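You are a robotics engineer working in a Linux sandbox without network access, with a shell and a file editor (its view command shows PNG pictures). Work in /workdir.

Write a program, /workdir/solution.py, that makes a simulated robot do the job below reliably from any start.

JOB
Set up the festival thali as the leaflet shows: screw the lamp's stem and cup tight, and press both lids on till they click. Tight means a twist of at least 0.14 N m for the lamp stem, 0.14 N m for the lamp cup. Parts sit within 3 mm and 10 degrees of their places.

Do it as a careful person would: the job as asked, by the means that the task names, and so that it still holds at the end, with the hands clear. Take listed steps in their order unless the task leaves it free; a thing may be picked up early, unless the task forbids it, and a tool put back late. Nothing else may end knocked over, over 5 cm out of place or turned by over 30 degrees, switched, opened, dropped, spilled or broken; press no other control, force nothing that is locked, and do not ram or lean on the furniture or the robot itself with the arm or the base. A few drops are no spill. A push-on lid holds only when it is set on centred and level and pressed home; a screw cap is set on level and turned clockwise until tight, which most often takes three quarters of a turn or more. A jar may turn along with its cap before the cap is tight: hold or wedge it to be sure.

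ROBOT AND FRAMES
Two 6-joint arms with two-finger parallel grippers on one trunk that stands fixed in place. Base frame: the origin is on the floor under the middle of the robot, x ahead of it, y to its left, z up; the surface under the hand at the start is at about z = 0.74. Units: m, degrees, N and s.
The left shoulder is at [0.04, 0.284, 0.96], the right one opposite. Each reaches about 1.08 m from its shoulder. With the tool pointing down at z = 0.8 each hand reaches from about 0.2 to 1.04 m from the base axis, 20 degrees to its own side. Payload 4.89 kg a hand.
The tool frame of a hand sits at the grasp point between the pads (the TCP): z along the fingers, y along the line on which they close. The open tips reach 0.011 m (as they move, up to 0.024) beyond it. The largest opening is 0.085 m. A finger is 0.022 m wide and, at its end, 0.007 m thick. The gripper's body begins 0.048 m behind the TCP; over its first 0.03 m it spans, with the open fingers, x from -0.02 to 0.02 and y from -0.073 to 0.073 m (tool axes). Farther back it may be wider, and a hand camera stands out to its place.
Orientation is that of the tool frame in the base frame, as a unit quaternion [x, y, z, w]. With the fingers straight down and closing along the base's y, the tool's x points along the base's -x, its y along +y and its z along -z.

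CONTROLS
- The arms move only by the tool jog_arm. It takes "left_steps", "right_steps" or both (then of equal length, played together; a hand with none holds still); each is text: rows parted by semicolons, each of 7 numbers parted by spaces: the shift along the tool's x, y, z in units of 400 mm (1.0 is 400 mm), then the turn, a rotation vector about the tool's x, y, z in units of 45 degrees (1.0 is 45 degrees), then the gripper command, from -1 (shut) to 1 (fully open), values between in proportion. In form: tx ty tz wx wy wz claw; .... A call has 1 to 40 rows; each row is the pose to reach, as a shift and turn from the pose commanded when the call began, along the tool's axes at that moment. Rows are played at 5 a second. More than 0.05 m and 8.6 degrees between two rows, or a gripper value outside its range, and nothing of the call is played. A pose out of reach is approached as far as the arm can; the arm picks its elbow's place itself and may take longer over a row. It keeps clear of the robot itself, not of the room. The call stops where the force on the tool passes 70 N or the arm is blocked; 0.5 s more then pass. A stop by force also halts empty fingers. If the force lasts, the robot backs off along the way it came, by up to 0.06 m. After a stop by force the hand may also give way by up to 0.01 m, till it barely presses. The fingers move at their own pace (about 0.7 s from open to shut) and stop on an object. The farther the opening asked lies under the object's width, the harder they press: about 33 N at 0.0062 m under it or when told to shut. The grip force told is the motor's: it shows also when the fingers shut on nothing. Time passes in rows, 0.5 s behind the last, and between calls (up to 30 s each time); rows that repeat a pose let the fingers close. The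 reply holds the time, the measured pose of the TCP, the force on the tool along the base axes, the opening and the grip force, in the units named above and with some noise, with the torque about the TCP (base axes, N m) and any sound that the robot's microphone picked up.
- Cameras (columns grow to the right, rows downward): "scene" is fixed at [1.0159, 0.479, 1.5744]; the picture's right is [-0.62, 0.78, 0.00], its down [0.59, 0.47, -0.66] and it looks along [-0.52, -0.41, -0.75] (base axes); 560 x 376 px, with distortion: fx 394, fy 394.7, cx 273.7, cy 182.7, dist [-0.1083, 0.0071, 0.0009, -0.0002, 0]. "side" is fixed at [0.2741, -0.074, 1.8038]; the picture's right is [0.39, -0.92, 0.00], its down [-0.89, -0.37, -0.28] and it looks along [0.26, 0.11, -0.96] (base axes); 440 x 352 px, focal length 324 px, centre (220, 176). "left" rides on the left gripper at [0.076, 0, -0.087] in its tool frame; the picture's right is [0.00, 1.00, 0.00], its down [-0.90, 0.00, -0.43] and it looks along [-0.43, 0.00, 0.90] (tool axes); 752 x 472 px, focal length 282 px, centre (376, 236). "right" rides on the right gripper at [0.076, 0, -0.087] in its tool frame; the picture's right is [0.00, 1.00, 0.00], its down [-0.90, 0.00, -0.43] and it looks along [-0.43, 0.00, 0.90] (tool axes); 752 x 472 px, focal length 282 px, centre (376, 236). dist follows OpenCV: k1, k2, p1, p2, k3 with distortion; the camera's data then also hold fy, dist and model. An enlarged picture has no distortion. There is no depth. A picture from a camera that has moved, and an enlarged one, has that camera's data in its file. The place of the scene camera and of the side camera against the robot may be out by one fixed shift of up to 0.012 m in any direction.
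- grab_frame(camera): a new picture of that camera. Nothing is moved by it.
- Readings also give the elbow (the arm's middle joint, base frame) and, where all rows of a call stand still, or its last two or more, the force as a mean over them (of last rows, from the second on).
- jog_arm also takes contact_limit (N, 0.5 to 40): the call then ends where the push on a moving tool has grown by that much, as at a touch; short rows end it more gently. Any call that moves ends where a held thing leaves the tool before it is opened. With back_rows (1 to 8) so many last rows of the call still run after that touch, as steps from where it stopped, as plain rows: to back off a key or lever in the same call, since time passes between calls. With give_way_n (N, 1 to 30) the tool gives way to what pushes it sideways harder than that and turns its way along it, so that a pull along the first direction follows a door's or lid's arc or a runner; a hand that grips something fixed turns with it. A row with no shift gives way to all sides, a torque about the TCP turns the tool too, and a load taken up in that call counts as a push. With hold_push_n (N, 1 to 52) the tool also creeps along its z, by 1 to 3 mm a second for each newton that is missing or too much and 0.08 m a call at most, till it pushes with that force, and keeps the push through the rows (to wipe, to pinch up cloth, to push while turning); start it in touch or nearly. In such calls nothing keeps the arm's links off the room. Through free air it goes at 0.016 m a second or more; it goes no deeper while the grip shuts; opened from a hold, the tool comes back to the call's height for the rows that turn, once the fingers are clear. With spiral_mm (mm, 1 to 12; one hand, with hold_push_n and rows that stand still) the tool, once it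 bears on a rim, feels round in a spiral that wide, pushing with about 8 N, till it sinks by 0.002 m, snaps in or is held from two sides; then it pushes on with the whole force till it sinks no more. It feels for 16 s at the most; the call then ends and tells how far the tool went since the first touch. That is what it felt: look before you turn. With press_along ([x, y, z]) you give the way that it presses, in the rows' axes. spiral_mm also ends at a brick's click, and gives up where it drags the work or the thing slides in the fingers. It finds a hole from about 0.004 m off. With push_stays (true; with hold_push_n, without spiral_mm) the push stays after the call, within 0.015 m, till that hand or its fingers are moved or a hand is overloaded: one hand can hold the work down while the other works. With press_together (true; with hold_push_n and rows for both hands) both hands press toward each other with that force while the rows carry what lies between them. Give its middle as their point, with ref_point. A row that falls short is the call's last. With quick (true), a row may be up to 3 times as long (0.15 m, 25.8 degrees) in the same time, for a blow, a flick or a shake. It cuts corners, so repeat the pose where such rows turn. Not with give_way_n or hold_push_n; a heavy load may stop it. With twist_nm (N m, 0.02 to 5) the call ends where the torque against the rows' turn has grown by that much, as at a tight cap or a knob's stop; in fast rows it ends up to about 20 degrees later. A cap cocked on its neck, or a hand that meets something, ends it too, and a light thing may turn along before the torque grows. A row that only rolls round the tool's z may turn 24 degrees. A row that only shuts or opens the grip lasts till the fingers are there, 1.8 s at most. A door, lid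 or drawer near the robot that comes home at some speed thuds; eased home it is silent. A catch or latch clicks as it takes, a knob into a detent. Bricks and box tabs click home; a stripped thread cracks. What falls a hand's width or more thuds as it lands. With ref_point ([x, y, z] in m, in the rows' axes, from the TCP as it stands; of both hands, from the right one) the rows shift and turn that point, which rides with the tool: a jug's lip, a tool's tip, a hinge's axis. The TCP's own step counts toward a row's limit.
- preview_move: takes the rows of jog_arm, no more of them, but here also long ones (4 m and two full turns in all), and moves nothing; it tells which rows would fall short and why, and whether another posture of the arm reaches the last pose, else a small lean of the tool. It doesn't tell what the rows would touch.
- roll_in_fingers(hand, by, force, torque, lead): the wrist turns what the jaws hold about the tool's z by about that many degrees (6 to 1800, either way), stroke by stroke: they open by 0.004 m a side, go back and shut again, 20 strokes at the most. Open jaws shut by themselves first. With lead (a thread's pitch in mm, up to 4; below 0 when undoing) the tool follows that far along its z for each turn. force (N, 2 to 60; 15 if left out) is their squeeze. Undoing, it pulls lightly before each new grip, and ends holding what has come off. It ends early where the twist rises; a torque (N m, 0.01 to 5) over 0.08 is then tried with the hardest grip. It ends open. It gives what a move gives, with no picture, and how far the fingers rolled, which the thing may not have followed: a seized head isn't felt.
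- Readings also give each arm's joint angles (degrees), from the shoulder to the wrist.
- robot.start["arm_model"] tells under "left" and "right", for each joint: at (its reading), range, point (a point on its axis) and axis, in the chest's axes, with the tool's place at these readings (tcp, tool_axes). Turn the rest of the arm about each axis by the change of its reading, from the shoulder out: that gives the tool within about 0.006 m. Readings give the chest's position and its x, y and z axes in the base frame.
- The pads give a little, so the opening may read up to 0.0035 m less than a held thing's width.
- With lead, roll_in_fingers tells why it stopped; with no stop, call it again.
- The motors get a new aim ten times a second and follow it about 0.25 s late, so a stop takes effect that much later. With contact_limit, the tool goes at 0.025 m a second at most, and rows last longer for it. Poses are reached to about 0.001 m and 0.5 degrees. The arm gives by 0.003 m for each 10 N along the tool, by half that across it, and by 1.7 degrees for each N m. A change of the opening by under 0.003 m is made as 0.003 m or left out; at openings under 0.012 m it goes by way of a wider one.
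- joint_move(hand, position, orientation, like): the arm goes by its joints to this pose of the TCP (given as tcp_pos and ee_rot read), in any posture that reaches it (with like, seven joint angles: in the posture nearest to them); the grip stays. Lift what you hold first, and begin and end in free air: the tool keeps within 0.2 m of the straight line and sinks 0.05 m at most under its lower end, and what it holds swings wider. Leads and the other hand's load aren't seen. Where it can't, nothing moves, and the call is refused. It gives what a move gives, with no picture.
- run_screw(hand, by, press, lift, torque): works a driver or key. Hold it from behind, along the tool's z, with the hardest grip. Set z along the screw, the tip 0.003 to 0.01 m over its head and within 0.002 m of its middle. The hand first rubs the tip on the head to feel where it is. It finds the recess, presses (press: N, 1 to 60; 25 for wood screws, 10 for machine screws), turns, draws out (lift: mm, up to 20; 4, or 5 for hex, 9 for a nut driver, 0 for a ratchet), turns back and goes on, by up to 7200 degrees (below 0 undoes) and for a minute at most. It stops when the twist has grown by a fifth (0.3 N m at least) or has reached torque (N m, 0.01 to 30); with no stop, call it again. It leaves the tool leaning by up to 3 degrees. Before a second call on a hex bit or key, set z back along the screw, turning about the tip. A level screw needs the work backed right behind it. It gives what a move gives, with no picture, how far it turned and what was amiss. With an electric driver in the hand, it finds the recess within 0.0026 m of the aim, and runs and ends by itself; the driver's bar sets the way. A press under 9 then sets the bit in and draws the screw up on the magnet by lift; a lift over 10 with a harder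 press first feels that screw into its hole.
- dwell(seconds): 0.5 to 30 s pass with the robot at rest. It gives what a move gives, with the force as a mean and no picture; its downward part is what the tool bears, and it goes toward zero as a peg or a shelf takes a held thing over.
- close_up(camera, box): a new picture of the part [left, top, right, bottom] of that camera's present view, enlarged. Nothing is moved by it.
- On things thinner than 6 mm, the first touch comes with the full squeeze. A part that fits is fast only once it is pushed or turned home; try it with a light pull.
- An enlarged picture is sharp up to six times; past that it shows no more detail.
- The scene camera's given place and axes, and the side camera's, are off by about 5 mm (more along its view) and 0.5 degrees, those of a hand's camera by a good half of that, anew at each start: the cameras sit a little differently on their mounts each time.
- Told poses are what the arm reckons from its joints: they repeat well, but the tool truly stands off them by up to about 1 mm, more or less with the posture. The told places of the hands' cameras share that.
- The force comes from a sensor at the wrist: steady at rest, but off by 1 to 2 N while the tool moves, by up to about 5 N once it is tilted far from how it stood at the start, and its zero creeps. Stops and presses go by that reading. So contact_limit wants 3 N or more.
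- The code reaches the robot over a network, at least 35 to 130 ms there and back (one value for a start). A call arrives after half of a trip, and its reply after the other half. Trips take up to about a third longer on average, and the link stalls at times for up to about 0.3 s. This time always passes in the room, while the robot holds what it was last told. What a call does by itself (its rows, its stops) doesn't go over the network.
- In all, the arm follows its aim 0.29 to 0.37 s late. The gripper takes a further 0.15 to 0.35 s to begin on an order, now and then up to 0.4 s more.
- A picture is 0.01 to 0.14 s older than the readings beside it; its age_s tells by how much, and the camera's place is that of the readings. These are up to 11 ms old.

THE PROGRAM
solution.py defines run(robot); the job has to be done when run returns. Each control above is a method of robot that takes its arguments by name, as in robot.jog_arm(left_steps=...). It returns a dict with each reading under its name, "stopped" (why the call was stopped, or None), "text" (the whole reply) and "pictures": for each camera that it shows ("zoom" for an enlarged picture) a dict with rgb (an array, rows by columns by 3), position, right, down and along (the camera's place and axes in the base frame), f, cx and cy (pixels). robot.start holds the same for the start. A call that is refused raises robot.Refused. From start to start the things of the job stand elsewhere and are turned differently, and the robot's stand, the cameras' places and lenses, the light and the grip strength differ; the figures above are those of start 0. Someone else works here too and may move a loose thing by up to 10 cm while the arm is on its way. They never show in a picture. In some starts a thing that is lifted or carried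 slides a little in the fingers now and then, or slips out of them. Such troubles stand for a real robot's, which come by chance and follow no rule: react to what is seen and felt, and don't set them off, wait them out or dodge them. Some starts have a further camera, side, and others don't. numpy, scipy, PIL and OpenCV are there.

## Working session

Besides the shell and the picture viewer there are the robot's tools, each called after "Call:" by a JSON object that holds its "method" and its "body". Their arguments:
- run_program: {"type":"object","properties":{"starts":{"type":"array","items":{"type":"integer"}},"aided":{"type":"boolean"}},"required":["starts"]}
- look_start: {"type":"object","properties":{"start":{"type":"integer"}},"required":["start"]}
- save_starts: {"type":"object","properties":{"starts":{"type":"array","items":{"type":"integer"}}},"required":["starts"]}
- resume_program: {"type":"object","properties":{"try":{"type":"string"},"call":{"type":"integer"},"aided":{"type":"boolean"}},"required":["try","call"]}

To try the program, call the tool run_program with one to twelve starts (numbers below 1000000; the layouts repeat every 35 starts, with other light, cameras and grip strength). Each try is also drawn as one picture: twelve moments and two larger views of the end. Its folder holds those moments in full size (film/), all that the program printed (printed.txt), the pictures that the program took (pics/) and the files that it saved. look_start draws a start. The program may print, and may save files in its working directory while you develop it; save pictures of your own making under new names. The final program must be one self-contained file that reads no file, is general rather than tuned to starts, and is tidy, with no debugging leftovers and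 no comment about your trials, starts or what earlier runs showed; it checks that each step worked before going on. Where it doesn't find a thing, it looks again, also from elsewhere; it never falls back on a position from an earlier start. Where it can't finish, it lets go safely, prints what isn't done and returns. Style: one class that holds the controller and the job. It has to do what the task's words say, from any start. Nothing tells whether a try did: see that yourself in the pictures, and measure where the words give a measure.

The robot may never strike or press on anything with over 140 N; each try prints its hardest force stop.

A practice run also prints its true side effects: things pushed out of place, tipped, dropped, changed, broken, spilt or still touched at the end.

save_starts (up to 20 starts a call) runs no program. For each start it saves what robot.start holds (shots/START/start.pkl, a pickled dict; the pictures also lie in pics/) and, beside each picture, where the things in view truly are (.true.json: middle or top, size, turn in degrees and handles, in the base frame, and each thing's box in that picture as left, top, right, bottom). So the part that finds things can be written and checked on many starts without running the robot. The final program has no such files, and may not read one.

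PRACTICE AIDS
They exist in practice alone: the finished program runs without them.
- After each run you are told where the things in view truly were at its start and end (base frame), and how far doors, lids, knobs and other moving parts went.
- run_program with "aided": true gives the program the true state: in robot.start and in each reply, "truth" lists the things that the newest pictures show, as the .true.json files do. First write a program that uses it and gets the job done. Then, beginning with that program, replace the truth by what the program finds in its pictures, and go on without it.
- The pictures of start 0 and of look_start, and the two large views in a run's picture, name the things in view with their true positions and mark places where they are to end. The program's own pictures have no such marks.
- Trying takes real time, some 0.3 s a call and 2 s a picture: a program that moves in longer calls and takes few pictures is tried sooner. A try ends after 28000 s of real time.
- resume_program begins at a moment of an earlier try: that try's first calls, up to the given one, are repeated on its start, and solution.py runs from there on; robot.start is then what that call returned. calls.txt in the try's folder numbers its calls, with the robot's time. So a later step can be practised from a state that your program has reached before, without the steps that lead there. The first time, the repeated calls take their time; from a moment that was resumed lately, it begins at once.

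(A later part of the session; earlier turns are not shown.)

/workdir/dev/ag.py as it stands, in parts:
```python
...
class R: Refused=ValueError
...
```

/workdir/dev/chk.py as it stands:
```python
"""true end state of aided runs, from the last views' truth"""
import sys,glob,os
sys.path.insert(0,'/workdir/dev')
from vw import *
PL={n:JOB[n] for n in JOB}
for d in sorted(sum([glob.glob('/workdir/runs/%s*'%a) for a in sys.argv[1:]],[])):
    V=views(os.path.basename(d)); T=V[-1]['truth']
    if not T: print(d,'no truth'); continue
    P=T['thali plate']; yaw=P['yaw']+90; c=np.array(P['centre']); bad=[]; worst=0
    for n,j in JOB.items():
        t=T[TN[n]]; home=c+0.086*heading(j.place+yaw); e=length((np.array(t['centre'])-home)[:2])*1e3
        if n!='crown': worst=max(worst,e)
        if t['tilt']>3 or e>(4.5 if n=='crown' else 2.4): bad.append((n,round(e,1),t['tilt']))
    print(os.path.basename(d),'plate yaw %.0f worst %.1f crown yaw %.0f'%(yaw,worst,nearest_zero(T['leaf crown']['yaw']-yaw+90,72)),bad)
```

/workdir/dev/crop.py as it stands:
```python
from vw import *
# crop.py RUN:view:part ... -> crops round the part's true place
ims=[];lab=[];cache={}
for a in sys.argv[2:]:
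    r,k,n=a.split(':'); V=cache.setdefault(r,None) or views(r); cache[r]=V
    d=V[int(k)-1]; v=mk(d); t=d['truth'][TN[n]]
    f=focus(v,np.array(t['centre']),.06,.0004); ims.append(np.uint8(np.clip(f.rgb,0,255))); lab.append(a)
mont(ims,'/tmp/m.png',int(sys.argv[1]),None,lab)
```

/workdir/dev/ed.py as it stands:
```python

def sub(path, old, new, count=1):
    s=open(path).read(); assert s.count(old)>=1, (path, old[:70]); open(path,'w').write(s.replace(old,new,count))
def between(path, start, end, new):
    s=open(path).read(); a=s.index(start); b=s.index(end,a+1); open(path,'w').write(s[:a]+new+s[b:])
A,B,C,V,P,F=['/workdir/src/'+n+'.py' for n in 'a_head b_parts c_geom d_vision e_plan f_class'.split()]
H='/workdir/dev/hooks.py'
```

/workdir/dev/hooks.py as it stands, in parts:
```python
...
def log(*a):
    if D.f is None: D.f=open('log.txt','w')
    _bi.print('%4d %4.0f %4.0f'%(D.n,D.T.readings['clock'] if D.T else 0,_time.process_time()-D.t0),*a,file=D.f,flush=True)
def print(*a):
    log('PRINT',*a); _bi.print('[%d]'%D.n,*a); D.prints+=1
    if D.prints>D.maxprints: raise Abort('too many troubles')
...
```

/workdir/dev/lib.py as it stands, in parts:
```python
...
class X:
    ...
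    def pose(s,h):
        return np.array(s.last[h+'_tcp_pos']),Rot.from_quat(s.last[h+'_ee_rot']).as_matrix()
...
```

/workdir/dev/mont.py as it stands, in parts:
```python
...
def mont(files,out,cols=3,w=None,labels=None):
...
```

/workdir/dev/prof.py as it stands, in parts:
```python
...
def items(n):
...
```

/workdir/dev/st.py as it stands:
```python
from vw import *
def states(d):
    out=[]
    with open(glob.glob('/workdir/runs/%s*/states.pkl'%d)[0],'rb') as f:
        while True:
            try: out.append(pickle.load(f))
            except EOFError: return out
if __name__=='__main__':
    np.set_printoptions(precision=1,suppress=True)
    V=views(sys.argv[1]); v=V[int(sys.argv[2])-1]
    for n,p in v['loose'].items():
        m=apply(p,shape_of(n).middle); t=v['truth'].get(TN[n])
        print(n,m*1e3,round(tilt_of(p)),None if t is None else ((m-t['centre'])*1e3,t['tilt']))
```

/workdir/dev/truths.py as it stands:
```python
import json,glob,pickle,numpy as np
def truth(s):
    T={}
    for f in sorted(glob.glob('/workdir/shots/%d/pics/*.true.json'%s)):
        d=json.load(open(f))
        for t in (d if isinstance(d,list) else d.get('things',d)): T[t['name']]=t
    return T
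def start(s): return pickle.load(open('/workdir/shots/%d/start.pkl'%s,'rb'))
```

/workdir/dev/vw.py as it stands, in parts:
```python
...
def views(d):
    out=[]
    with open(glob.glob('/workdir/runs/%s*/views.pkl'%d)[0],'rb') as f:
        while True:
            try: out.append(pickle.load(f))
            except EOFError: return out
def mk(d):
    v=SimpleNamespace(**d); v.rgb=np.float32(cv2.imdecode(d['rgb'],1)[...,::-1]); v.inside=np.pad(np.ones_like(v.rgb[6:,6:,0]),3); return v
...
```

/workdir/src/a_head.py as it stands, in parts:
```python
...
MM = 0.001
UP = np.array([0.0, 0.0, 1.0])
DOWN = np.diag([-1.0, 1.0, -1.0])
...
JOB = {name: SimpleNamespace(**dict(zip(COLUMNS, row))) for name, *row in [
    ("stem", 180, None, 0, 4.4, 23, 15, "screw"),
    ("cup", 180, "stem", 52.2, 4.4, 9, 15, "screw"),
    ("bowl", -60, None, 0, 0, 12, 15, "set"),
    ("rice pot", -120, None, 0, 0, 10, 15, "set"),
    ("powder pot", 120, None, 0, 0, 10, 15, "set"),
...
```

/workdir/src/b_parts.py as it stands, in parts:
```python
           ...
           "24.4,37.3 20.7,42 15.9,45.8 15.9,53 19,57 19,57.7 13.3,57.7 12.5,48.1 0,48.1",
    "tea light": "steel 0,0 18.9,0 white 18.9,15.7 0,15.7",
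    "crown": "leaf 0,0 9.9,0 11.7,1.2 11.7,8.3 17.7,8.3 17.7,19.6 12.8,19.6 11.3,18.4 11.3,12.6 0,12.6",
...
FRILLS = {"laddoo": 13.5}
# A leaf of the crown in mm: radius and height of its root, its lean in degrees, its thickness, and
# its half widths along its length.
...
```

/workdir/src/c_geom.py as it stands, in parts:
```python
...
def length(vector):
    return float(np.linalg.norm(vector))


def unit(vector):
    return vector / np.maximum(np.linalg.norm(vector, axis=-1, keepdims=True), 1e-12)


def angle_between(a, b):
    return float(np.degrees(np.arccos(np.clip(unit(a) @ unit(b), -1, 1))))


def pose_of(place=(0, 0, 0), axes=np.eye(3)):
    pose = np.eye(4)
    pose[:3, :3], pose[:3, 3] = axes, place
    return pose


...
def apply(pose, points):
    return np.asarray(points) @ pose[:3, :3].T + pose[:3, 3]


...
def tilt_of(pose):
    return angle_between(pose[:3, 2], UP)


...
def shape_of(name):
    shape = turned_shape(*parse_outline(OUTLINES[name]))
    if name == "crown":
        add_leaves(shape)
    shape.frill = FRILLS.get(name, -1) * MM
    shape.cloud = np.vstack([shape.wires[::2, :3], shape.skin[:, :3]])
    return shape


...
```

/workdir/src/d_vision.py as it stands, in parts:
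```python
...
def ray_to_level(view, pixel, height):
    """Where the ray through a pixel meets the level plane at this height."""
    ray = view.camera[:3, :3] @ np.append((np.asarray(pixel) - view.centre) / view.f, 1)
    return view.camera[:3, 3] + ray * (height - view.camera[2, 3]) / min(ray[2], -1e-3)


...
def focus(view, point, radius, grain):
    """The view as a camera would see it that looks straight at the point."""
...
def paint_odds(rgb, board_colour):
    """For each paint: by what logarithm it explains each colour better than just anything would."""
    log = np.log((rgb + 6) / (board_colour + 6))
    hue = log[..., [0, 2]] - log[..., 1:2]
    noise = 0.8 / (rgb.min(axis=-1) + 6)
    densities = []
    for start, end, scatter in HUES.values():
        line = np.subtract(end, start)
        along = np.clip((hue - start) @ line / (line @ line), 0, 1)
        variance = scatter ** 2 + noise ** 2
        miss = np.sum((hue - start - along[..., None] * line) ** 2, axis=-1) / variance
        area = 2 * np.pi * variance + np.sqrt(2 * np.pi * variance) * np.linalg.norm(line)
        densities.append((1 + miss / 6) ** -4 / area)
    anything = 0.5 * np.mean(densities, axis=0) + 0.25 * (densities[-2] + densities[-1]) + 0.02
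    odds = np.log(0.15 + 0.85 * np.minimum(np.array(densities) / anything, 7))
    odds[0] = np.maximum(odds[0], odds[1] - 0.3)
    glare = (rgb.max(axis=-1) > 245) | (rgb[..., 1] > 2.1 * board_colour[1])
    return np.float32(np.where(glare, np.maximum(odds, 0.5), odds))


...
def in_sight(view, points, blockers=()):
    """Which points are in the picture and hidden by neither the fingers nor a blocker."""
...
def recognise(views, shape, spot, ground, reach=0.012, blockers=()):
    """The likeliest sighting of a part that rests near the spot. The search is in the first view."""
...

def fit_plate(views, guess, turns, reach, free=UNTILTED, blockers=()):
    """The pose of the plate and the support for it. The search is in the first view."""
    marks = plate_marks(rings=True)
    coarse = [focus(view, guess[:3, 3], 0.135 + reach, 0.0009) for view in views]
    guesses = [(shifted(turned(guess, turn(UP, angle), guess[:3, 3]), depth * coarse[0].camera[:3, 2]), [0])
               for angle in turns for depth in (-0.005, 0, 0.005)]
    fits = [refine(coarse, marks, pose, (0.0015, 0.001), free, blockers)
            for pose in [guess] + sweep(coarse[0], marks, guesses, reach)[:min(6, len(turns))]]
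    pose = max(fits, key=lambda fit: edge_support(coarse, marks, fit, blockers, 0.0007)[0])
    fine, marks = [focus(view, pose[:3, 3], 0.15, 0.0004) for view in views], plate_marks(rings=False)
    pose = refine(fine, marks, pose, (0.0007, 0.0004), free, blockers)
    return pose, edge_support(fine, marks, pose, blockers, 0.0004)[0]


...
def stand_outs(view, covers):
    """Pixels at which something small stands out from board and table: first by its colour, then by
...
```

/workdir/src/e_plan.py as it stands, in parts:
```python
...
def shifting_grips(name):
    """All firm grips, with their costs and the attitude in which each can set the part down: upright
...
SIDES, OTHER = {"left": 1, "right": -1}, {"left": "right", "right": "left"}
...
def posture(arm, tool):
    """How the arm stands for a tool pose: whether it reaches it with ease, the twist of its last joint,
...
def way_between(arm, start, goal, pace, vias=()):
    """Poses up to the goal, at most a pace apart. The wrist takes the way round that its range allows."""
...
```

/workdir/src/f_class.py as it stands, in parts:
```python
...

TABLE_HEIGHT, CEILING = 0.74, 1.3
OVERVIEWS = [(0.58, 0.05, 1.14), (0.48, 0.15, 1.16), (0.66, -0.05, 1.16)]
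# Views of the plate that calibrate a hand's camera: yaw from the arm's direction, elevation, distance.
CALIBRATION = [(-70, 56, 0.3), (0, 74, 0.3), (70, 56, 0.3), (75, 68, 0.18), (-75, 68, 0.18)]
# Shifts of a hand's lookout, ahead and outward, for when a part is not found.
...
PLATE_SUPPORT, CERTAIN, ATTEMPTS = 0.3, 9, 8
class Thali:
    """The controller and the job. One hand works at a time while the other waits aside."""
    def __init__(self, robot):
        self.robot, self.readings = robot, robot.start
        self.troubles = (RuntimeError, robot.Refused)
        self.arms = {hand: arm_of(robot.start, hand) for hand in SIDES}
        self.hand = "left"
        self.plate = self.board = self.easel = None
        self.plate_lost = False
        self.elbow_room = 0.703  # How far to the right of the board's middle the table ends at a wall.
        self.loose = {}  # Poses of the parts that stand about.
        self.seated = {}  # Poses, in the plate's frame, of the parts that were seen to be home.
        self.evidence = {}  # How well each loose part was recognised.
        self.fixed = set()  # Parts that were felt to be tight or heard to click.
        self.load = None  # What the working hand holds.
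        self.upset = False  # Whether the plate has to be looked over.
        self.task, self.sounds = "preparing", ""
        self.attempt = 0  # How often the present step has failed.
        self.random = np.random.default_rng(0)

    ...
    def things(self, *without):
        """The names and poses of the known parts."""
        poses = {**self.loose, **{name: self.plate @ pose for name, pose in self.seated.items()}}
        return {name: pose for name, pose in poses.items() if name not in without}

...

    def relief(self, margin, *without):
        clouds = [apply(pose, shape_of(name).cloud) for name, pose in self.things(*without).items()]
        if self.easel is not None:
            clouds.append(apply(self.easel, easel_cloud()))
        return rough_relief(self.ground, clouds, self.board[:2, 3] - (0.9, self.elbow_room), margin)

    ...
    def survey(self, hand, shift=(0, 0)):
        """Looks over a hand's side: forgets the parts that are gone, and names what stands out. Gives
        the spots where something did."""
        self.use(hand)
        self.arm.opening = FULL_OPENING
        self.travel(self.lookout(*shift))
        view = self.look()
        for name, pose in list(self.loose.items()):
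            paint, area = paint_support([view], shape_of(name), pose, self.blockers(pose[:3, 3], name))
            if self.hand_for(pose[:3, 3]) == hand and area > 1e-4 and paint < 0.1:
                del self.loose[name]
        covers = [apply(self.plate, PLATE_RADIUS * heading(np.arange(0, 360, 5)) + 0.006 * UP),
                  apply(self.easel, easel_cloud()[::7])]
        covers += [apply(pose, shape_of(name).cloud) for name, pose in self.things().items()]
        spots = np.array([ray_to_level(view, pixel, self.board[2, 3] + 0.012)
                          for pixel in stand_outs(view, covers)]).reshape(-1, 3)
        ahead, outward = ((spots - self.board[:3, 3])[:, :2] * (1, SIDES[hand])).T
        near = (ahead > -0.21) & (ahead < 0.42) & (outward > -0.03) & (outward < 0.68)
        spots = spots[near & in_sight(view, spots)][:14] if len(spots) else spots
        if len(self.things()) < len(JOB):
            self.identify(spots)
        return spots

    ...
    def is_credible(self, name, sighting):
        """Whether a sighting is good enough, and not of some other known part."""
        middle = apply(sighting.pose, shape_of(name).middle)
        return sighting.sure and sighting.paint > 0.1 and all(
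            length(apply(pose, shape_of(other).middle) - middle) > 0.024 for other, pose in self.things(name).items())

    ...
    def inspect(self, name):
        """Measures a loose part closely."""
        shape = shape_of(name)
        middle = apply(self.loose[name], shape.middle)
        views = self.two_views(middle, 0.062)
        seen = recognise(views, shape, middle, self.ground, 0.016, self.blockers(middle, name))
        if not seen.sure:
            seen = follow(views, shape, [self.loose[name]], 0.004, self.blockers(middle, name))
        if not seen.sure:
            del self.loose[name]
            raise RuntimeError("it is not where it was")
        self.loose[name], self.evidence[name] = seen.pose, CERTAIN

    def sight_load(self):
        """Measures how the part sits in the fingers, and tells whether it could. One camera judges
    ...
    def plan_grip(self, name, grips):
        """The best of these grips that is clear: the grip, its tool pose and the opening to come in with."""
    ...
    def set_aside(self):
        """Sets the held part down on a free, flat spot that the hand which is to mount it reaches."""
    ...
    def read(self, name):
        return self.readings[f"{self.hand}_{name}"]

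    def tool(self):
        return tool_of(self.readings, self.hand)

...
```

```bash
cd /workdir/dev; cat vw.py; grep "tea light" ../runs/020_start73/log.txt | grep " rec \| fol " | grep -v UNSURE | cut -c1-140 | tail -22; grep "tea light" ../runs/025_start41/log.txt | grep " rec \| fol " | tail -7 | cut -c1-140; python3 - <<'EOF'
from truths import *
print([truth(s)['tea light']['tilt'] for s in range(35)])
EOF
```

```text
from vis import *
def views(d):
    out=[]
    with open(glob.glob('/workdir/runs/%s*/views.pkl'%d)[0],'rb') as f:
        while True:
            try: out.append(pickle.load(f))
            except EOFError: return out
def mk(d):
    v=SimpleNamespace(**d); v.rgb=np.float32(cv2.imdecode(d['rgb'],1)[...,::-1]); v.inside=np.pad(np.ones_like(v.rgb[6:,6:,0]),3); return v
if __name__=='__main__':
    V=views(sys.argv[1]); ks=[int(k) for k in sys.argv[4:]]
    mont([np.uint8(mk(V[k-1]).rgb) for k in ks],'/tmp/m.png',int(sys.argv[2]),int(sys.argv[3]),['v%d'%k for k in ks])
  43   57   21     rec tea light v23 e0.54 p1.77 ev0.48 sure 6 [797.3 678.8 760.7] tilt 118 err [342.3 916.8   6.7] true tilt 20
  49   57   37     rec tea light v29 e0.51 p0.60 ev0.22 sure 6 [408.5 401.4 759.4] tilt 92 err [-46.5 639.4   5.4] true tilt 20
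  59   93   57     rec tea light v37 e0.79 p1.28 ev0.83 sure 6 [ 454.8 -237.3  753.9] tilt 161 err [-0.2  0.7 -0.1] true tilt 20
 486  918  100     rec tea light v127 e0.71 p1.81 ev0.79 sure 6 [ 409.  -445.8  760.6] tilt 102 err [ -45.  -207.8    6.6] true tilt 19
 574 1084  115     rec tea light v157 e0.82 p1.62 ev0.97 sure 6 [ 453.3 -237.7  753.5] tilt 161 err [-0.7  0.3 -0.5] true tilt 19
 579 1092  116     fol tea light v158 e0.85 p1.24 ev1.17 sure 6 [ 453.  -237.3  753.2] tilt 161 err [-1.   0.7 -0.8] true tilt 19
 586 1101  116     fol tea light v159 e0.73 p1.30 ev0.97 sure 3 [ 453.1 -237.9  752.9] tilt 161 err [-0.9  0.1 -1.1] true tilt 19
 590 1107  116     fol tea light v160 e0.81 p1.48 ev1.17 sure 3 [ 505.1 -230.8  783.7] tilt 90 err [ 0.1  0.2 -1.3] true tilt 90
 600 1124  117     rec tea light v162 e0.78 p1.53 ev0.94 sure 6 [ 503.7 -232.3  767.5] tilt 89 err [-0.3  0.7 -0.5] true tilt 90
 605 1132  117     fol tea light v163 e0.64 p0.32 ev0.43 sure 6 [ 503.  -232.4  766.7] tilt 89 err [-1.   0.6 -1.3] true tilt 90
 610 1139  117     fol tea light v164 e0.73 p0.79 ev0.69 sure 3 [ 503.1 -232.4  767.1] tilt 89 err [-0.9  0.6 -0.9] true tilt 90
 612 1143  117     fol tea light v165 e0.81 p0.72 ev0.69 sure 6 [ 521.7 -230.4  773.2] tilt 1 err [-1.3  0.6  0.2] true tilt 180
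 622 1160  118     rec tea light v167 e0.75 p0.78 ev1.00 sure 4 [ 523.3 -230.3  755.6] tilt 0 err [-0.7  0.7 -1.4] true tilt 180
 624 1164  118     fol tea light v168 e0.83 p1.20 ev1.16 sure 6 [ 524.1 -230.4  754.3] tilt 1 err [ 0.1  0.6 -2.7] true tilt 180
 630 1171  118     fol tea light v169 e0.82 p1.11 ev1.05 sure 6 [ 524.2 -230.3  754.4] tilt 1 err [ 0.2  0.7 -2.6] true tilt 180
 636 1191  118     fol tea light v170 e0.87 p0.69 ev1.02 sure 3 [546.5  71.4 845.6] tilt 0 err [ 0.5  0.4 -2.4] true tilt 179
 648 1210  120     fol tea light v173 e0.73 p0.87 ev0.80 sure 3 [545.1  70.4 825.6] tilt 0 err [-0.9  0.4 -0.4] true tilt 180
 648 1210  120     rec tea light v173 e0.70 p0.90 ev0.88 sure 4 [544.9  70.4 826.2] tilt 0 err [-1.1  0.4  0.2] true tilt 180
 764 1432  131     fol tea light v198 e0.85 p1.07 ev1.02 sure 6 [545.9  71.  825.3] tilt 1 err [-0.1  1.  -0.7] true tilt 180
 701 1358  133     fol tea light v169 e0.78 p1.17 ev1.00 sure 6 [ 577.  -150.   755.1] tilt 2 err [ 0.  -1.  -1.9] true tilt 180
 706 1374  134     fol tea light v170 e0.69 p1.07 ev0.85 sure 3 [599.7  68.6 846.3] tilt 0 err [ 0.7 -0.4 -1.7] true tilt 178
 716 1392  135     fol tea light v173 e0.75 p0.90 ev0.79 sure 6 [597.5  68.9 826.3] tilt 3 err [-0.5 -0.1  0.3] true tilt 180
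 716 1392  136     rec tea light v173 e0.67 p0.94 ev0.86 sure 4 [596.8  69.4 827.5] tilt 0 err [-1.2  0.4  1.5] true tilt 180
 792 1548  148     fol tea light v193 e0.70 p1.00 ev0.72 sure 6 [597.8  69.2 825.7] tilt 3 err [-0.2  0.2 -0.3] true tilt 180
 796 1555  149     fol tea light v195 e0.64 p0.90 ev0.69 sure 3 [596.5  69.3 827.3] tilt 0 err [-1.5  0.3  1.3] true tilt 180
 796 1555  149     rec tea light v195 e0.62 p0.91 ev0.78 sure 4 [596.4  69.4 827.6] tilt 0 err [-1.6  0.4  1.6] true tilt 180
[24, 0, 0, 20, 16, 0, 0, 0, 0, 16, 18, 0, 0, 16, 24, 0, 0, 0, 0, 22, 0, 0, 18, 0, 0, 16, 17, 29, 0, 24, 0, 0, 0, 0, 0]
```

```bash
cd /workdir/dev && a=""; for k in 166 167 168 169 170 172 173 195; do a="$a 025_start41:$k:tea@light"; done; for k in 156 157 161 162 166 167 172 173; do a="$a 020_start73:$k:tea@light"; done; sed -i "s/r,k,n=a.split(':');/r,k,n=a.replace('@',' ').split(':');/; s/,.06,.0004)/,float(os.environ.get('R',.06)),float(os.environ.get('R',.06))\/120)/; s/^from vw import \*/from vw import *\nimport os/" crop.py; R=.032 python3 crop.py 6 $a 025_start36:160:tea@light
```

```text
(no output)
```

View /tmp/m.png

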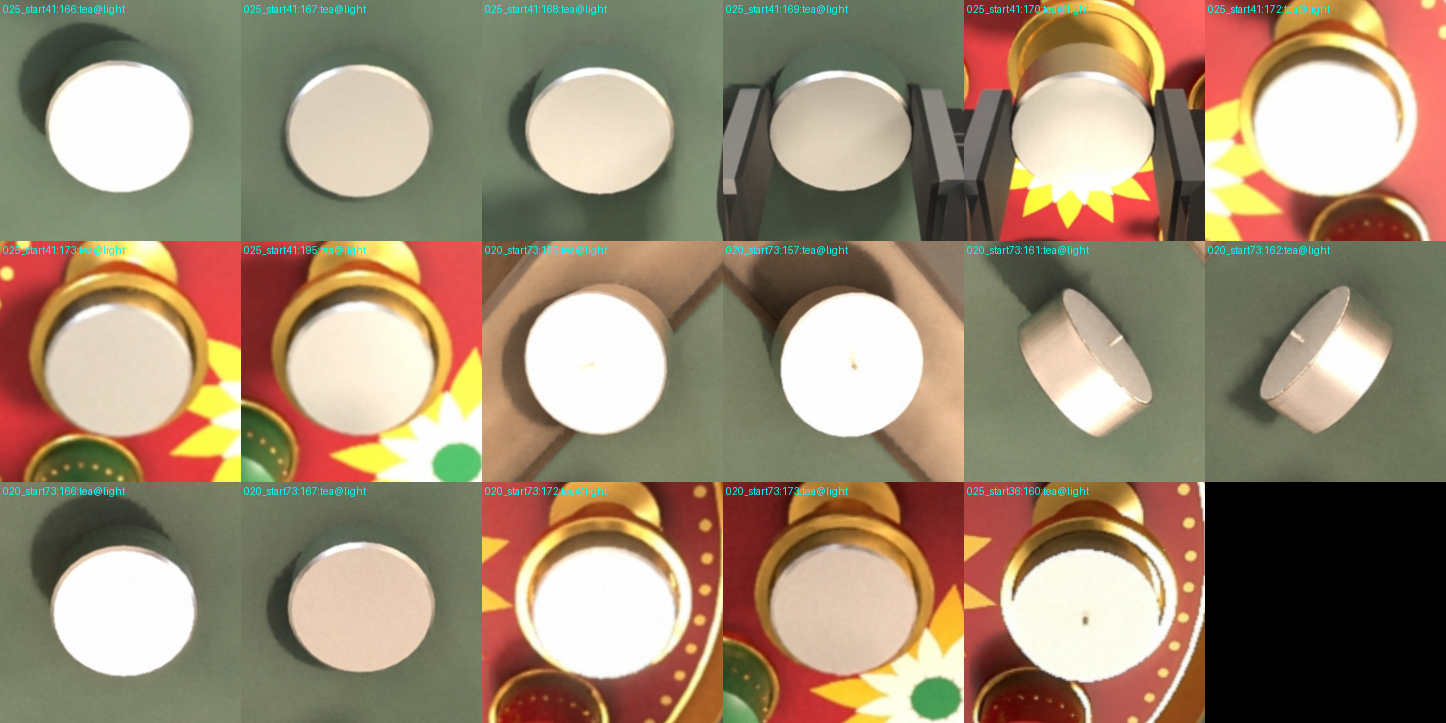

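```bash
cd /workdir/dev && for r in ../runs/02[05]*; do grep " rec " $r/log.txt | grep -v UNSURE | grep "err" | python3 -c "
import sys,re
for l in sys.stdin:
    m=re.search(r'rec (.*) v(\d+) e(\S+) p(\S+) ev(\S+) .*?\[(.*?)\] tilt (\d+) err \[(.*?)\]',l)
    e=[float(x) for x in m[8].split()]
    if max(map(abs,e))>120 and float(m[5])>0.68: print('$r'[8:],m[1],'v'+m[2],m[3],m[4],m[5],m[6],m[7])
"; done | head -50; python3 - <<'EOF'
from vw import *
ims=[];lab=[]
for r,ks in (('020_start73',(127,23,29)),('025_start40',(38,40))):
    V=views(r)
    for k in ks: ims.append(np.uint8(mk(V[k-1]).rgb)); lab.append('%s v%d'%(r,k))
mont(ims,'/tmp/m.png',3,400,lab)
EOF
```

```text
020_start37 bowl v23 0.50 1.79 0.94 696.8 637.6 768.6 119
020_start45 stem v20 0.62 1.81 0.75 456.2 303.3 779.7 164
020_start45 bell v20 0.42 1.81 0.76 450.4 294.4 788.5 0
020_start45 bowl v22 0.49 1.80 0.88 748.4 635.6 770.8 119
020_start45 tea light v38 0.69 1.66 0.74  359.6 -495.9  761.6 102
020_start45 bowl v48 0.48 1.80 0.87 747.3 636.  770.8 119
020_start45 bowl v73 0.48 1.80 0.87 747.4 636.4 769.5 119
020_start45 bowl v94 0.45 1.80 0.83 747.  636.  769.7 119
020_start47 powder pot v19 0.74 -0.38 0.76 663.1 375.9 765.6 0
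020_start47 bowl v22 0.49 1.80 0.89 848.4 734.4 769.7 119
020_start47 tea light v23 0.83 1.81 1.04 578.1 587.  751.2 170
020_start47 rice pot v36 0.69 1.25 0.70 645.1 -86.2 768.2 167
020_start47 bowl v38 0.48 1.74 0.83  452.6 -397.6  769.5 102
020_start47 tea light v38 0.71 1.79 0.80  459.6 -396.5  760.4 102
020_start47 tea light v46 0.84 1.81 1.05 578.4 587.1 751.  171
020_start47 bowl v48 0.48 1.80 0.91 848.8 734.4 769.7 119
020_start48 bowl v24 0.48 1.80 0.92 896.8 637.2 769.3 118
020_start48 coconut v35 0.87 -0.19 0.78  747.1 -464.8  766.3 0
020_start48 bowl v37 0.44 1.79 0.78  501.9 -496.3  769.2 103
020_start48 tea light v37 0.69 1.81 0.76  508.9 -495.2  760.  102
020_start62 bell v16 0.66 1.78 0.86 590.  287.4 785.8 169
020_start62 tea light v20 0.42 1.67 0.71 420.2 311.5 756.2 0
020_start62 tea light v21 0.42 1.67 0.71 421.5 310.9 756.3 0
020_start62 bowl v25 0.47 1.80 0.88 747.7 633.5 768.9 119
020_start62 coconut v33 0.89 -0.43 0.74  593.2 -324.4  775.  0
020_start62 bowl v37 0.42 1.79 0.73  352.8 -499.4  768.8 102
020_start62 tea light v37 0.69 1.81 0.76  359.8 -498.3  759.6 102
020_start63 bell v19 0.51 1.61 0.74 409.  272.8 791.5 17
020_start63 bowl v23 0.50 1.80 0.86 750.1 686.3 769.9 119
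020_start63 bowl v37 0.46 1.77 0.79  352.1 -445.6  769.7 103
020_start63 tea light v37 0.70 1.81 0.77  359.1 -444.6  760.6 102
020_start66 bell v16 0.63 1.76 0.73 785.8 303.4 786.3 166
020_start66 bowl v24 0.48 1.80 0.89 897.9 687.1 769.5 119
020_start67 bowl v23 0.49 1.69 0.88 848.9 684.5 768.8 119
020_start67 bowl v36 0.46 1.71 0.78  452.3 -446.8  768.6 103
020_start67 tea light v36 0.72 1.70 0.79  459.3 -446.2  759.7 70
020_start67 tea light v92 0.71 1.73 0.78  459.  -445.7  760.3 102
020_start69 bell v17 0.46 1.78 0.73 716.1 448.8 792.  34
020_start69 bowl v23 0.47 1.80 0.87 747.1 735.1 769.9 119
020_start69 bowl v28 0.60 1.81 0.74 931.5 270.  770.  108
020_start69 bowl v38 0.44 1.77 0.77  352.6 -399.2  769.8 103
020_start69 tea light v38 0.70 1.81 0.78  359.5 -398.1  760.6 102
020_start69 tea light v139 0.71 1.81 0.79  359.5 -397.7  760.  102
020_start69 tea light v162 0.71 1.80 0.80  359.8 -397.3  760.7 102
020_start69 tea light v183 0.72 1.80 0.80  359.6 -398.1  760.8 102
020_start69 tea light v231 0.72 1.81 0.81  359.6 -397.8  760.2 102
020_start73 bowl v23 0.48 1.80 0.89 795.7 684.5 769.7 119
020_start73 rice pot v35 0.77 -0.08 1.00  586.9 -247.7  765.6 0
020_start73 powder lid v35 0.70 1.24 0.80  590.4 -245.2  763.3 161
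020_start73 coconut v36 0.80 -0.02 0.72  657.9 -165.6  775.7 0Exception ignored on flushing sys.stdout:
BrokenPipeError: [Errno 32] Broken pipe
Exception ignored on flushing sys.stdout:
BrokenPipeError: [Errno 32] Broken pipe
Exception ignored on flushing sys.stdout:
BrokenPipeError: [Errno 32] Broken pipe
Exception ignored on flushing sys.stdout:
BrokenPipeError: [Errno 32] Broken pipe
Exception ignored on flushing sys.stdout:
BrokenPipeError: [Errno 32] Broken pipe
Exception ignored on flushing sys.stdout:
BrokenPipeError: [Errno 32] Broken pipe
Exception ignored on flushing sys.stdout:
BrokenPipeError: [Errno 32] Broken pipe
Exception ignored on flushing sys.stdout:
BrokenPipeError: [Errno 32] Broken pipe
Exception ignored on flushing sys.stdout:
BrokenPipeError: [Errno 32] Broken pipe
Exception ignored on flushing sys.stdout:
BrokenPipeError: [Errno 32] Broken pipe
Exception ignored on flushing sys.stdout:
BrokenPipeError: [Errno 32] Broken pipe
Exception ignored on flushing sys.stdout:
BrokenPipeError: [Errno 32] Broken pipe
```

View /tmp/m.png

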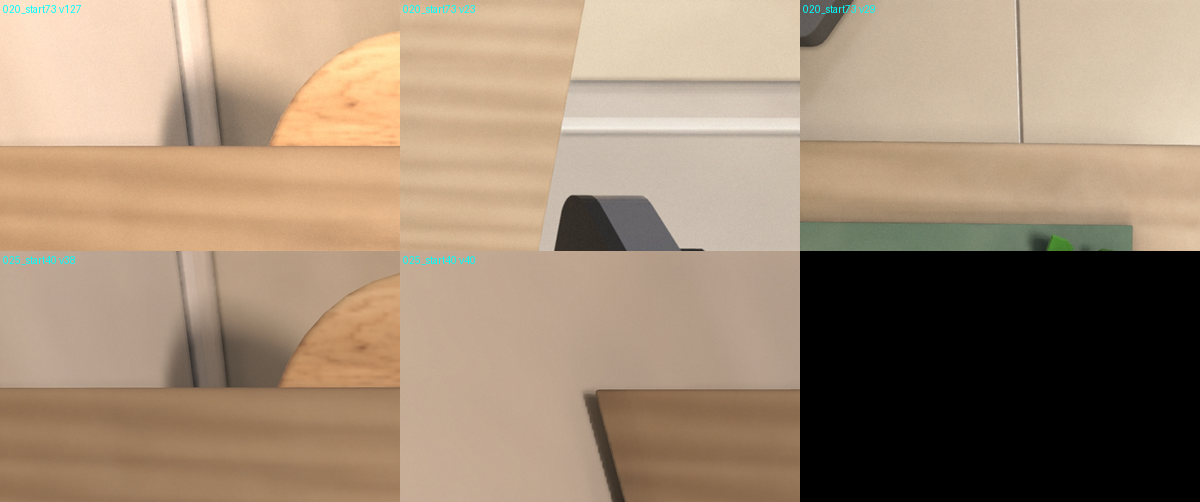

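```bash
cd /workdir/dev && cat > wick.py <<'EOF'
from vw import *
import re,os
from multiprocessing import Pool
def mark(view,point):
    near=focus(view,point,0.016,0.0002); log=np.log(near.rgb+6)
    band=abs(cv2.GaussianBlur(log,(0,0),2)-cv2.GaussianBlur(log,(0,0),6)).max(axis=2)
    out=np.hypot(*(np.indices(band.shape)-near.centre[0]))*0.0002
    return band[out<0.004].max(), np.percentile(band[(out>0.006)&(out<0.009)],90)
def job(d):
    L=open(d+'/log.txt').read().splitlines(); ks=[]
    for i,l in enumerate(L):
        if 'inspect' in l and 'tea light' in l:
            for m in L[i+1:i+3]:
                g=re.search(r'rec tea light v(\d+)',m)
                if g: ks.append(int(g[1])); break
    if not ks: return []
    V=views(os.path.basename(d)); out=[]; sh=shape_of('tea light')
    for k in ks:
        vs=[mk(V[k-1]),mk(V[k-2])]; t=V[k-1]['truth'].get('tea light')
        if t is None: continue
        X=Thali.__new__(Thali); X.plate=V[k-1]['plate']; X.board=V[k-1]['board']
        s=recognise(vs,sh,np.array(t['centre']),X.ground,0.016); row=[]
        mid=apply(s.pose,sh.middle); ax=s.pose[:3,2]*np.sign(s.pose[2,2])
        for v in vs:
            c=unit(v.camera[:3,3]-mid)@ax; a=ax*np.sign(c)
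            m,n=mark(v,mid+a*(sh.height/2+0.0025)); row.append('c%.2f m%.3f n%.4f r%.1f'%(c,m,n,m/(n+.002)))
        out.append('%s v%d true %d tilt %.0f e%.2f p%.2f ev%.2f | '%(os.path.basename(d),k,t['tilt'],tilt_of(s.pose),s.edges,s.paint,s.evidence)+' | '.join(row))
    return out
if __name__=='__main__':
    ds=[d for d in sorted(glob.glob('/workdir/runs/0*')) if os.path.exists(d+'/views.pkl') and os.path.exists(d+'/log.txt') and int(os.path.basename(d)[:3])>=17]
    with Pool(4) as p:
        for o in p.map(job,ds):
            for l in o: print(l)
EOF
cat > /tmp/e4.py <<'EOF'
import sys; sys.path.insert(0,'/workdir/dev')
from ed import *
sub(B,'"steel 0,0 18.9,0 white 18.9,15.7 0,15.7"','"white 0,0 steel 18.9,0 white 18.9,15.7 0,15.7"')
sub(V,'''    odds[0] = np.maximum(odds[0], odds[1] - 0.3)
    glare = (rgb.max(axis=-1) > 245) | (rgb[..., 1] > 2.1 * board_colour[1])
''','''    brass, mirroring, steel, white = odds[:4]
    glare = (rgb.max(axis=-1) > 245) | (rgb[..., 1] > 2.1 * board_colour[1])
    odds[0], odds[3] = np.maximum(brass, mirroring - 0.3), np.where(glare, np.maximum(white, steel), white)
''')
EOF
python3 /tmp/e4.py; nproc; python3 wick.py
```

```text
2
019_start44 v384 true 16 tilt 16 e0.77 p1.03 ev1.01 | c0.75 m0.083 n0.0038 r14.4 | c0.91 m0.265 n0.0040 r43.9
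019_start48 v207 true 16 tilt 16 e0.79 p1.21 ev1.10 | c0.96 m0.273 n0.0064 r32.7 | c0.78 m0.144 n0.0052 r20.1
019_start54 v142 true 21 tilt 20 e0.82 p1.63 ev1.31 | c0.95 m0.293 n0.0054 r39.6 | c0.94 m0.150 n0.0053 r20.4
020_start37 v163 true 0 tilt 0 e0.78 p1.36 ev1.30 | c0.91 m0.153 n0.0036 r27.1 | c0.91 m0.350 n0.0028 r73.1
020_start45 v198 true 17 tilt 17 e0.81 p1.58 ev1.25 | c0.90 m0.308 n0.0034 r57.5 | c0.98 m0.155 n0.0046 r23.5
020_start47 v150 true 0 tilt 0 e0.72 p1.42 ev1.22 | c0.91 m0.213 n0.0021 r52.2 | c0.91 m0.293 n0.0029 r59.3
020_start48 v142 true 16 tilt 16 e0.81 p1.39 ev1.19 | c0.96 m0.299 n0.0065 r35.2 | c0.78 m0.132 n0.0055 r17.6
020_start62 v142 true 25 tilt 25 e0.80 p1.15 ev1.07 | c0.96 m0.172 n0.0096 r14.8 | c0.68 m0.115 n0.0436 r2.5
020_start63 v152 true 0 tilt 0 e0.77 p1.47 ev1.32 | c0.91 m0.336 n0.0040 r56.2 | c0.92 m0.236 n0.0034 r43.9
020_start66 v152 true 0 tilt 0 e0.75 p1.36 ev1.25 | c0.90 m0.149 n0.0032 r28.7 | c0.90 m0.333 n0.0037 r58.4
020_start67 v155 true 0 tilt 0 e0.78 p1.37 ev1.31 | c0.91 m0.163 n0.0032 r31.0 | c0.91 m0.332 n0.0034 r61.0
020_start69 v291 true 0 tilt 0 e0.72 p1.42 ev1.19 | c0.91 m0.312 n0.0012 r97.3 | c0.91 m0.232 n0.0030 r46.0
020_start73 v157 true 19 tilt 19 e0.84 p1.62 ev1.33 | c0.95 m0.259 n0.0020 r65.0 | c0.94 m0.082 n0.0021 r20.2
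020_start73 v162 true 90 tilt 89 e0.76 p1.56 ev0.95 | c-0.27 m0.396 n0.1140 r3.4 | c-0.27 m0.356 n0.0843 r4.1
020_start73 v167 true 180 tilt 0 e0.75 p1.32 ev1.21 | c0.90 m0.011 n0.0055 r1.5 | c0.90 m0.004 n0.0019 r1.1
025_start36 v154 true 0 tilt 0 e0.82 p1.47 ev1.42 | c0.90 m0.405 n0.0033 r76.0 | c0.90 m0.211 n0.0062 r25.6
025_start39 v161 true 15 tilt 15 e0.81 p1.60 ev1.28 | c0.91 m0.323 n0.0030 r64.2 | c0.97 m0.163 n0.0059 r20.8
025_start40 v153 true 0 tilt 0 e0.75 p1.38 ev1.26 | c0.91 m0.156 n0.0023 r36.3 | c0.91 m0.293 n0.0025 r65.8
025_start41 v142 true 0 tilt 0 e0.77 p1.45 ev1.32 | c0.91 m0.256 n0.0017 r69.5 | c0.91 m0.163 n0.0014 r47.8
025_start41 v147 true 90 tilt 106 e0.41 p1.32 ev0.16 | c-0.00 m0.212 n0.1224 r1.7 | c-0.05 m0.220 n0.1197 r1.8
025_start41 v152 true 0 tilt 0 e0.69 p1.43 ev1.16 | c0.91 m0.204 n0.0017 r55.2 | c0.91 m0.101 n0.0015 r28.8
025_start41 v157 true 0 tilt 0 e0.70 p1.42 ev1.17 | c0.91 m0.206 n0.0014 r60.4 | c0.91 m0.103 n0.0014 r30.5
025_start41 v162 true 90 tilt 89 e0.71 p1.44 ev0.79 | c-0.09 m0.460 n0.0960 r4.7 | c-0.38 m0.238 n0.0909 r2.6
025_start41 v167 true 180 tilt 0 e0.73 p1.38 ev1.19 | c0.91 m0.006 n0.0043 r0.9 | c0.91 m0.004 n0.0015 r1.3
025_start42 v141 true 0 tilt 0 e0.74 p1.40 ev1.23 | c0.90 m0.189 n0.0053 r26.1 | c0.90 m0.353 n0.0044 r54.7
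025_start43 v142 true 0 tilt 0 e0.80 p1.36 ev1.33 | c0.90 m0.177 n0.0031 r34.4 | c0.90 m0.349 n0.0030 r69.7
025_start46 v149 true 0 tilt 0 e0.74 p1.40 ev1.24 | c0.91 m0.206 n0.0048 r30.1 | c0.90 m0.336 n0.0048 r49.3
025_start47 v151 true 0 tilt 0 e0.73 p1.41 ev1.22 | c0.91 m0.345 n0.0029 r69.9 | c0.91 m0.158 n0.0029 r32.5
025_start49 v147 true 22 tilt 22 e0.83 p1.55 ev1.27 | c0.89 m0.327 n0.0037 r57.6 | c0.98 m0.179 n0.0042 r28.6
025_start50 v145 true 0 tilt 0 e0.76 p1.35 ev1.23 | c0.90 m0.194 n0.0039 r33.1 | c0.90 m0.313 n0.0040 r51.9
025_start51 v149 true 0 tilt 0 e0.78 p1.44 ev1.34 | c0.92 m0.161 n0.0029 r33.0 | c0.92 m0.267 n0.0028 r56.1
025_start52 v161 true 0 tilt 0 e0.79 p1.45 ev1.36 | c0.91 m0.168 n0.0036 r30.1 | c0.91 m0.322 n0.0037 r56.3
```

```bash
cd /workdir/dev && cat > /tmp/e5.py <<'EOF'
import sys; sys.path.insert(0,'/workdir/dev')
from ed import *
sub(B,'''# A leaf of the crown in mm''','''# Parts whose two ends look alike but for a wick, and its length in mm.
WICKS = {"tea light": 5}
# A leaf of the crown in mm''')
sub(C,'''    shape.frill = FRILLS.get(name, -1) * MM
''','''    shape.frill, shape.wick = FRILLS.get(name, -1) * MM, WICKS.get(name, 0) * MM
''')
sub(V,'''def fit_plate(''','''def shows_speck(view, point):
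    """Whether a small mark stands out from a plain face at this point."""
    near = focus(view, point, 0.016, 0.0002)
    log = np.log(near.rgb + 6)
    contrast = abs(cv2.GaussianBlur(log, (0, 0), 2) - cv2.GaussianBlur(log, (0, 0), 6)).max(axis=2)
    out = np.hypot(*(np.indices(contrast.shape) - near.centre[0])) * near.grain
    return contrast[out < 0.004].max() > 0.03 + 2 * np.percentile(contrast[(out > 0.006) & (out < 0.009)], 90)


def right_way_round(views, shape, pose, expected):
    """The pose of a part with a wick, turned end for end if need be. Where no end shows clearly, it
    is the one nearer to the expected pose."""
    down, up = sorted([pose, pose @ pose_of(shape.height * UP, DOWN)], key=lambda end: end[2, 2])
    wick = apply(up, (shape.height + shape.wick / 2) * UP)
    facing = [view for view in views if angle_between(view.camera[:3, 3] - wick, up[:3, 2]) < 45]
    if facing:
        return up if any(shows_speck(view, wick) for view in facing) else down
    return max(down, up, key=lambda end: end[:3, 2] @ expected[:3, 2])


def fit_plate(''')
sub(F,'''            raise RuntimeError("it is not where it was")
        self.loose[name], self.evidence[name] = seen.pose, CERTAIN
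''','''            raise RuntimeError("it is not where it was")
        self.loose[name] = right_way_round(views, shape, seen.pose, self.loose[name]) if shape.wick else seen.pose
        self.evidence[name] = CERTAIN
''')
between(F,'''        spots = np.array([ray_to_level(view, pixel''','''        if len(self.things()) < len(JOB):''','''        spots = [ray_to_level(view, pixel, self.board[2, 3] + 0.012) for pixel in stand_outs(view, covers)]
        spots = [spot for spot in spots if self.on_table(spot) and in_sight(view, spot[None])[0]
                 and SIDES[hand] * (spot[1] - self.board[1, 3]) > -0.03][:14]
''')
sub(F,'''        return sighting.sure and sighting.paint > 0.1 and all(''','''        return sighting.sure and sighting.paint > 0.1 and self.on_table(middle) and all(''')
sub(F,'''    def relief(self, margin''','''    def on_table(self, point):
        offset = (point - self.board[:3, 3])[:2]
        return bool((offset > TABLE_CORNERS[0]).all() and (offset < TABLE_CORNERS[1]).all())

    def relief(self, margin''')
sub(F,'''TABLE_HEIGHT, CEILING = 0.74, 1.3
''','''TABLE_HEIGHT, CEILING = 0.74, 1.3
# The table's near right and far left corner, from the board's middle. A wall stands at its right end.
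TABLE_CORNERS = np.array([(-0.203, -0.703), (0.42, 0.6)])
''')
sub(F,"self.elbow_room = 0.703  # How far to the right of the board's middle the table ends at a wall.","self.elbow_room = -TABLE_CORNERS[0, 1]  # How far to the right of the board's middle the arm may go.")
EOF
python3 /tmp/e5.py; cat > /tmp/c40.py <<'EOF'
import sys; sys.path.insert(0,'/workdir/dev')
from ag import *
V=views('025_start40'); v=V[48]; S=states('025_start40'); n,s=[x for x in S if x[0]<=84][-1]
r=R(); r.start=start(5); X=Thali(r); vars(X).update(s); X.hand='left'
X.tool=lambda:v['tool']; g,tool,op=X.plan_grip('stem',shifting_grips('stem'))
X.load=SimpleNamespace(name='stem',pose=v['load'][1],grip=g,width=.028); del X.loose['stem']
def carry(goal):
    print('start',X.tool(),'goal',goal, posture(X.arm,X.tool()).twist,posture(X.arm,goal).twist)
    for p in [X.tool(),*way_between(X.arm,X.tool(),goal,.015)]:
        arm=X.arm; roll=p[:3,3]-arm.hand*p[:3,2]; st=posture(arm,p); print(p[:3,3],p[:3,2],st.easy,round(st.twist),'out %.3f'%length((roll-arm.base)[:2]))
    raise SystemExit
X.carry=carry; print({k:v for k,v in vars(X.arm).items() if k in('base','upper','fore','aside','link','hand')}); X.set_aside()
EOF
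python3 /tmp/c40.py
```

```text
{'base': array([0.06, 0.42, 0.96]), 'upper': 0.42496931666118, 'fore': 0.3920061224011686, 'aside': np.float64(-0.13396863999999997), 'link': np.float64(0.10006595999999997), 'hand': np.float64(0.24198812)}
start [[-0.241 -0.963  0.122  0.395]
 [-0.644  0.064 -0.762  0.333]
 [ 0.726 -0.262 -0.635  0.772]
 [ 0.     0.     0.     1.   ]] goal [[-0.556 -0.5    0.664  0.478]
 [-0.325  0.866  0.38   0.381]
 [-0.765 -0.005 -0.644  0.796]
 [ 0.     0.     0.     1.   ]] -24.355806872210024 -20.15959148293549
[0.395 0.333 0.772] [ 0.122 -0.762 -0.635] True -24 out 0.321
[0.399 0.335 0.773] [ 0.164 -0.725 -0.668] True -24 out 0.313
[0.403 0.337 0.774] [ 0.206 -0.685 -0.699] True -24 out 0.305
[0.407 0.339 0.775] [ 0.247 -0.642 -0.726] True -24 out 0.297
[0.411 0.342 0.776] [ 0.286 -0.596 -0.75 ] False -25 out 0.290
[0.415 0.344 0.778] [ 0.325 -0.548 -0.771] False -25 out 0.282
[0.419 0.346 0.779] [ 0.362 -0.498 -0.788] False -26 out 0.276
[0.423 0.349 0.78 ] [ 0.397 -0.445 -0.803] False -27 out 0.269
[0.427 0.351 0.781] [ 0.431 -0.39  -0.814] False -27 out 0.264
[0.431 0.353 0.782] [ 0.463 -0.334 -0.821] False -28 out 0.259
[0.435 0.355 0.783] [ 0.493 -0.276 -0.825] False -29 out 0.256
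[0.439 0.358 0.785] [ 0.521 -0.217 -0.825] False -29 out 0.253
[0.443 0.36  0.786] [ 0.547 -0.158 -0.822] False -29 out 0.252
[0.447 0.362 0.787] [ 0.57  -0.097 -0.816] False -30 out 0.251
[0.451 0.365 0.788] [ 0.591 -0.036 -0.806] False -29 out 0.252
[0.455 0.367 0.789] [ 0.61   0.025 -0.792] False -29 out 0.254
[0.459 0.369 0.791] [ 0.626  0.086 -0.775] False -28 out 0.258
[0.463 0.371 0.792] [ 0.639  0.146 -0.755] False -27 out 0.262
[0.467 0.374 0.793] [ 0.649  0.206 -0.732] False -26 out 0.267
[0.47  0.376 0.794] [ 0.657  0.265 -0.705] True -24 out 0.274
[0.474 0.378 0.795] [ 0.662  0.323 -0.676] True -22 out 0.281
[0.478 0.381 0.796] [ 0.664  0.38  -0.644] True -20 out 0.289
```

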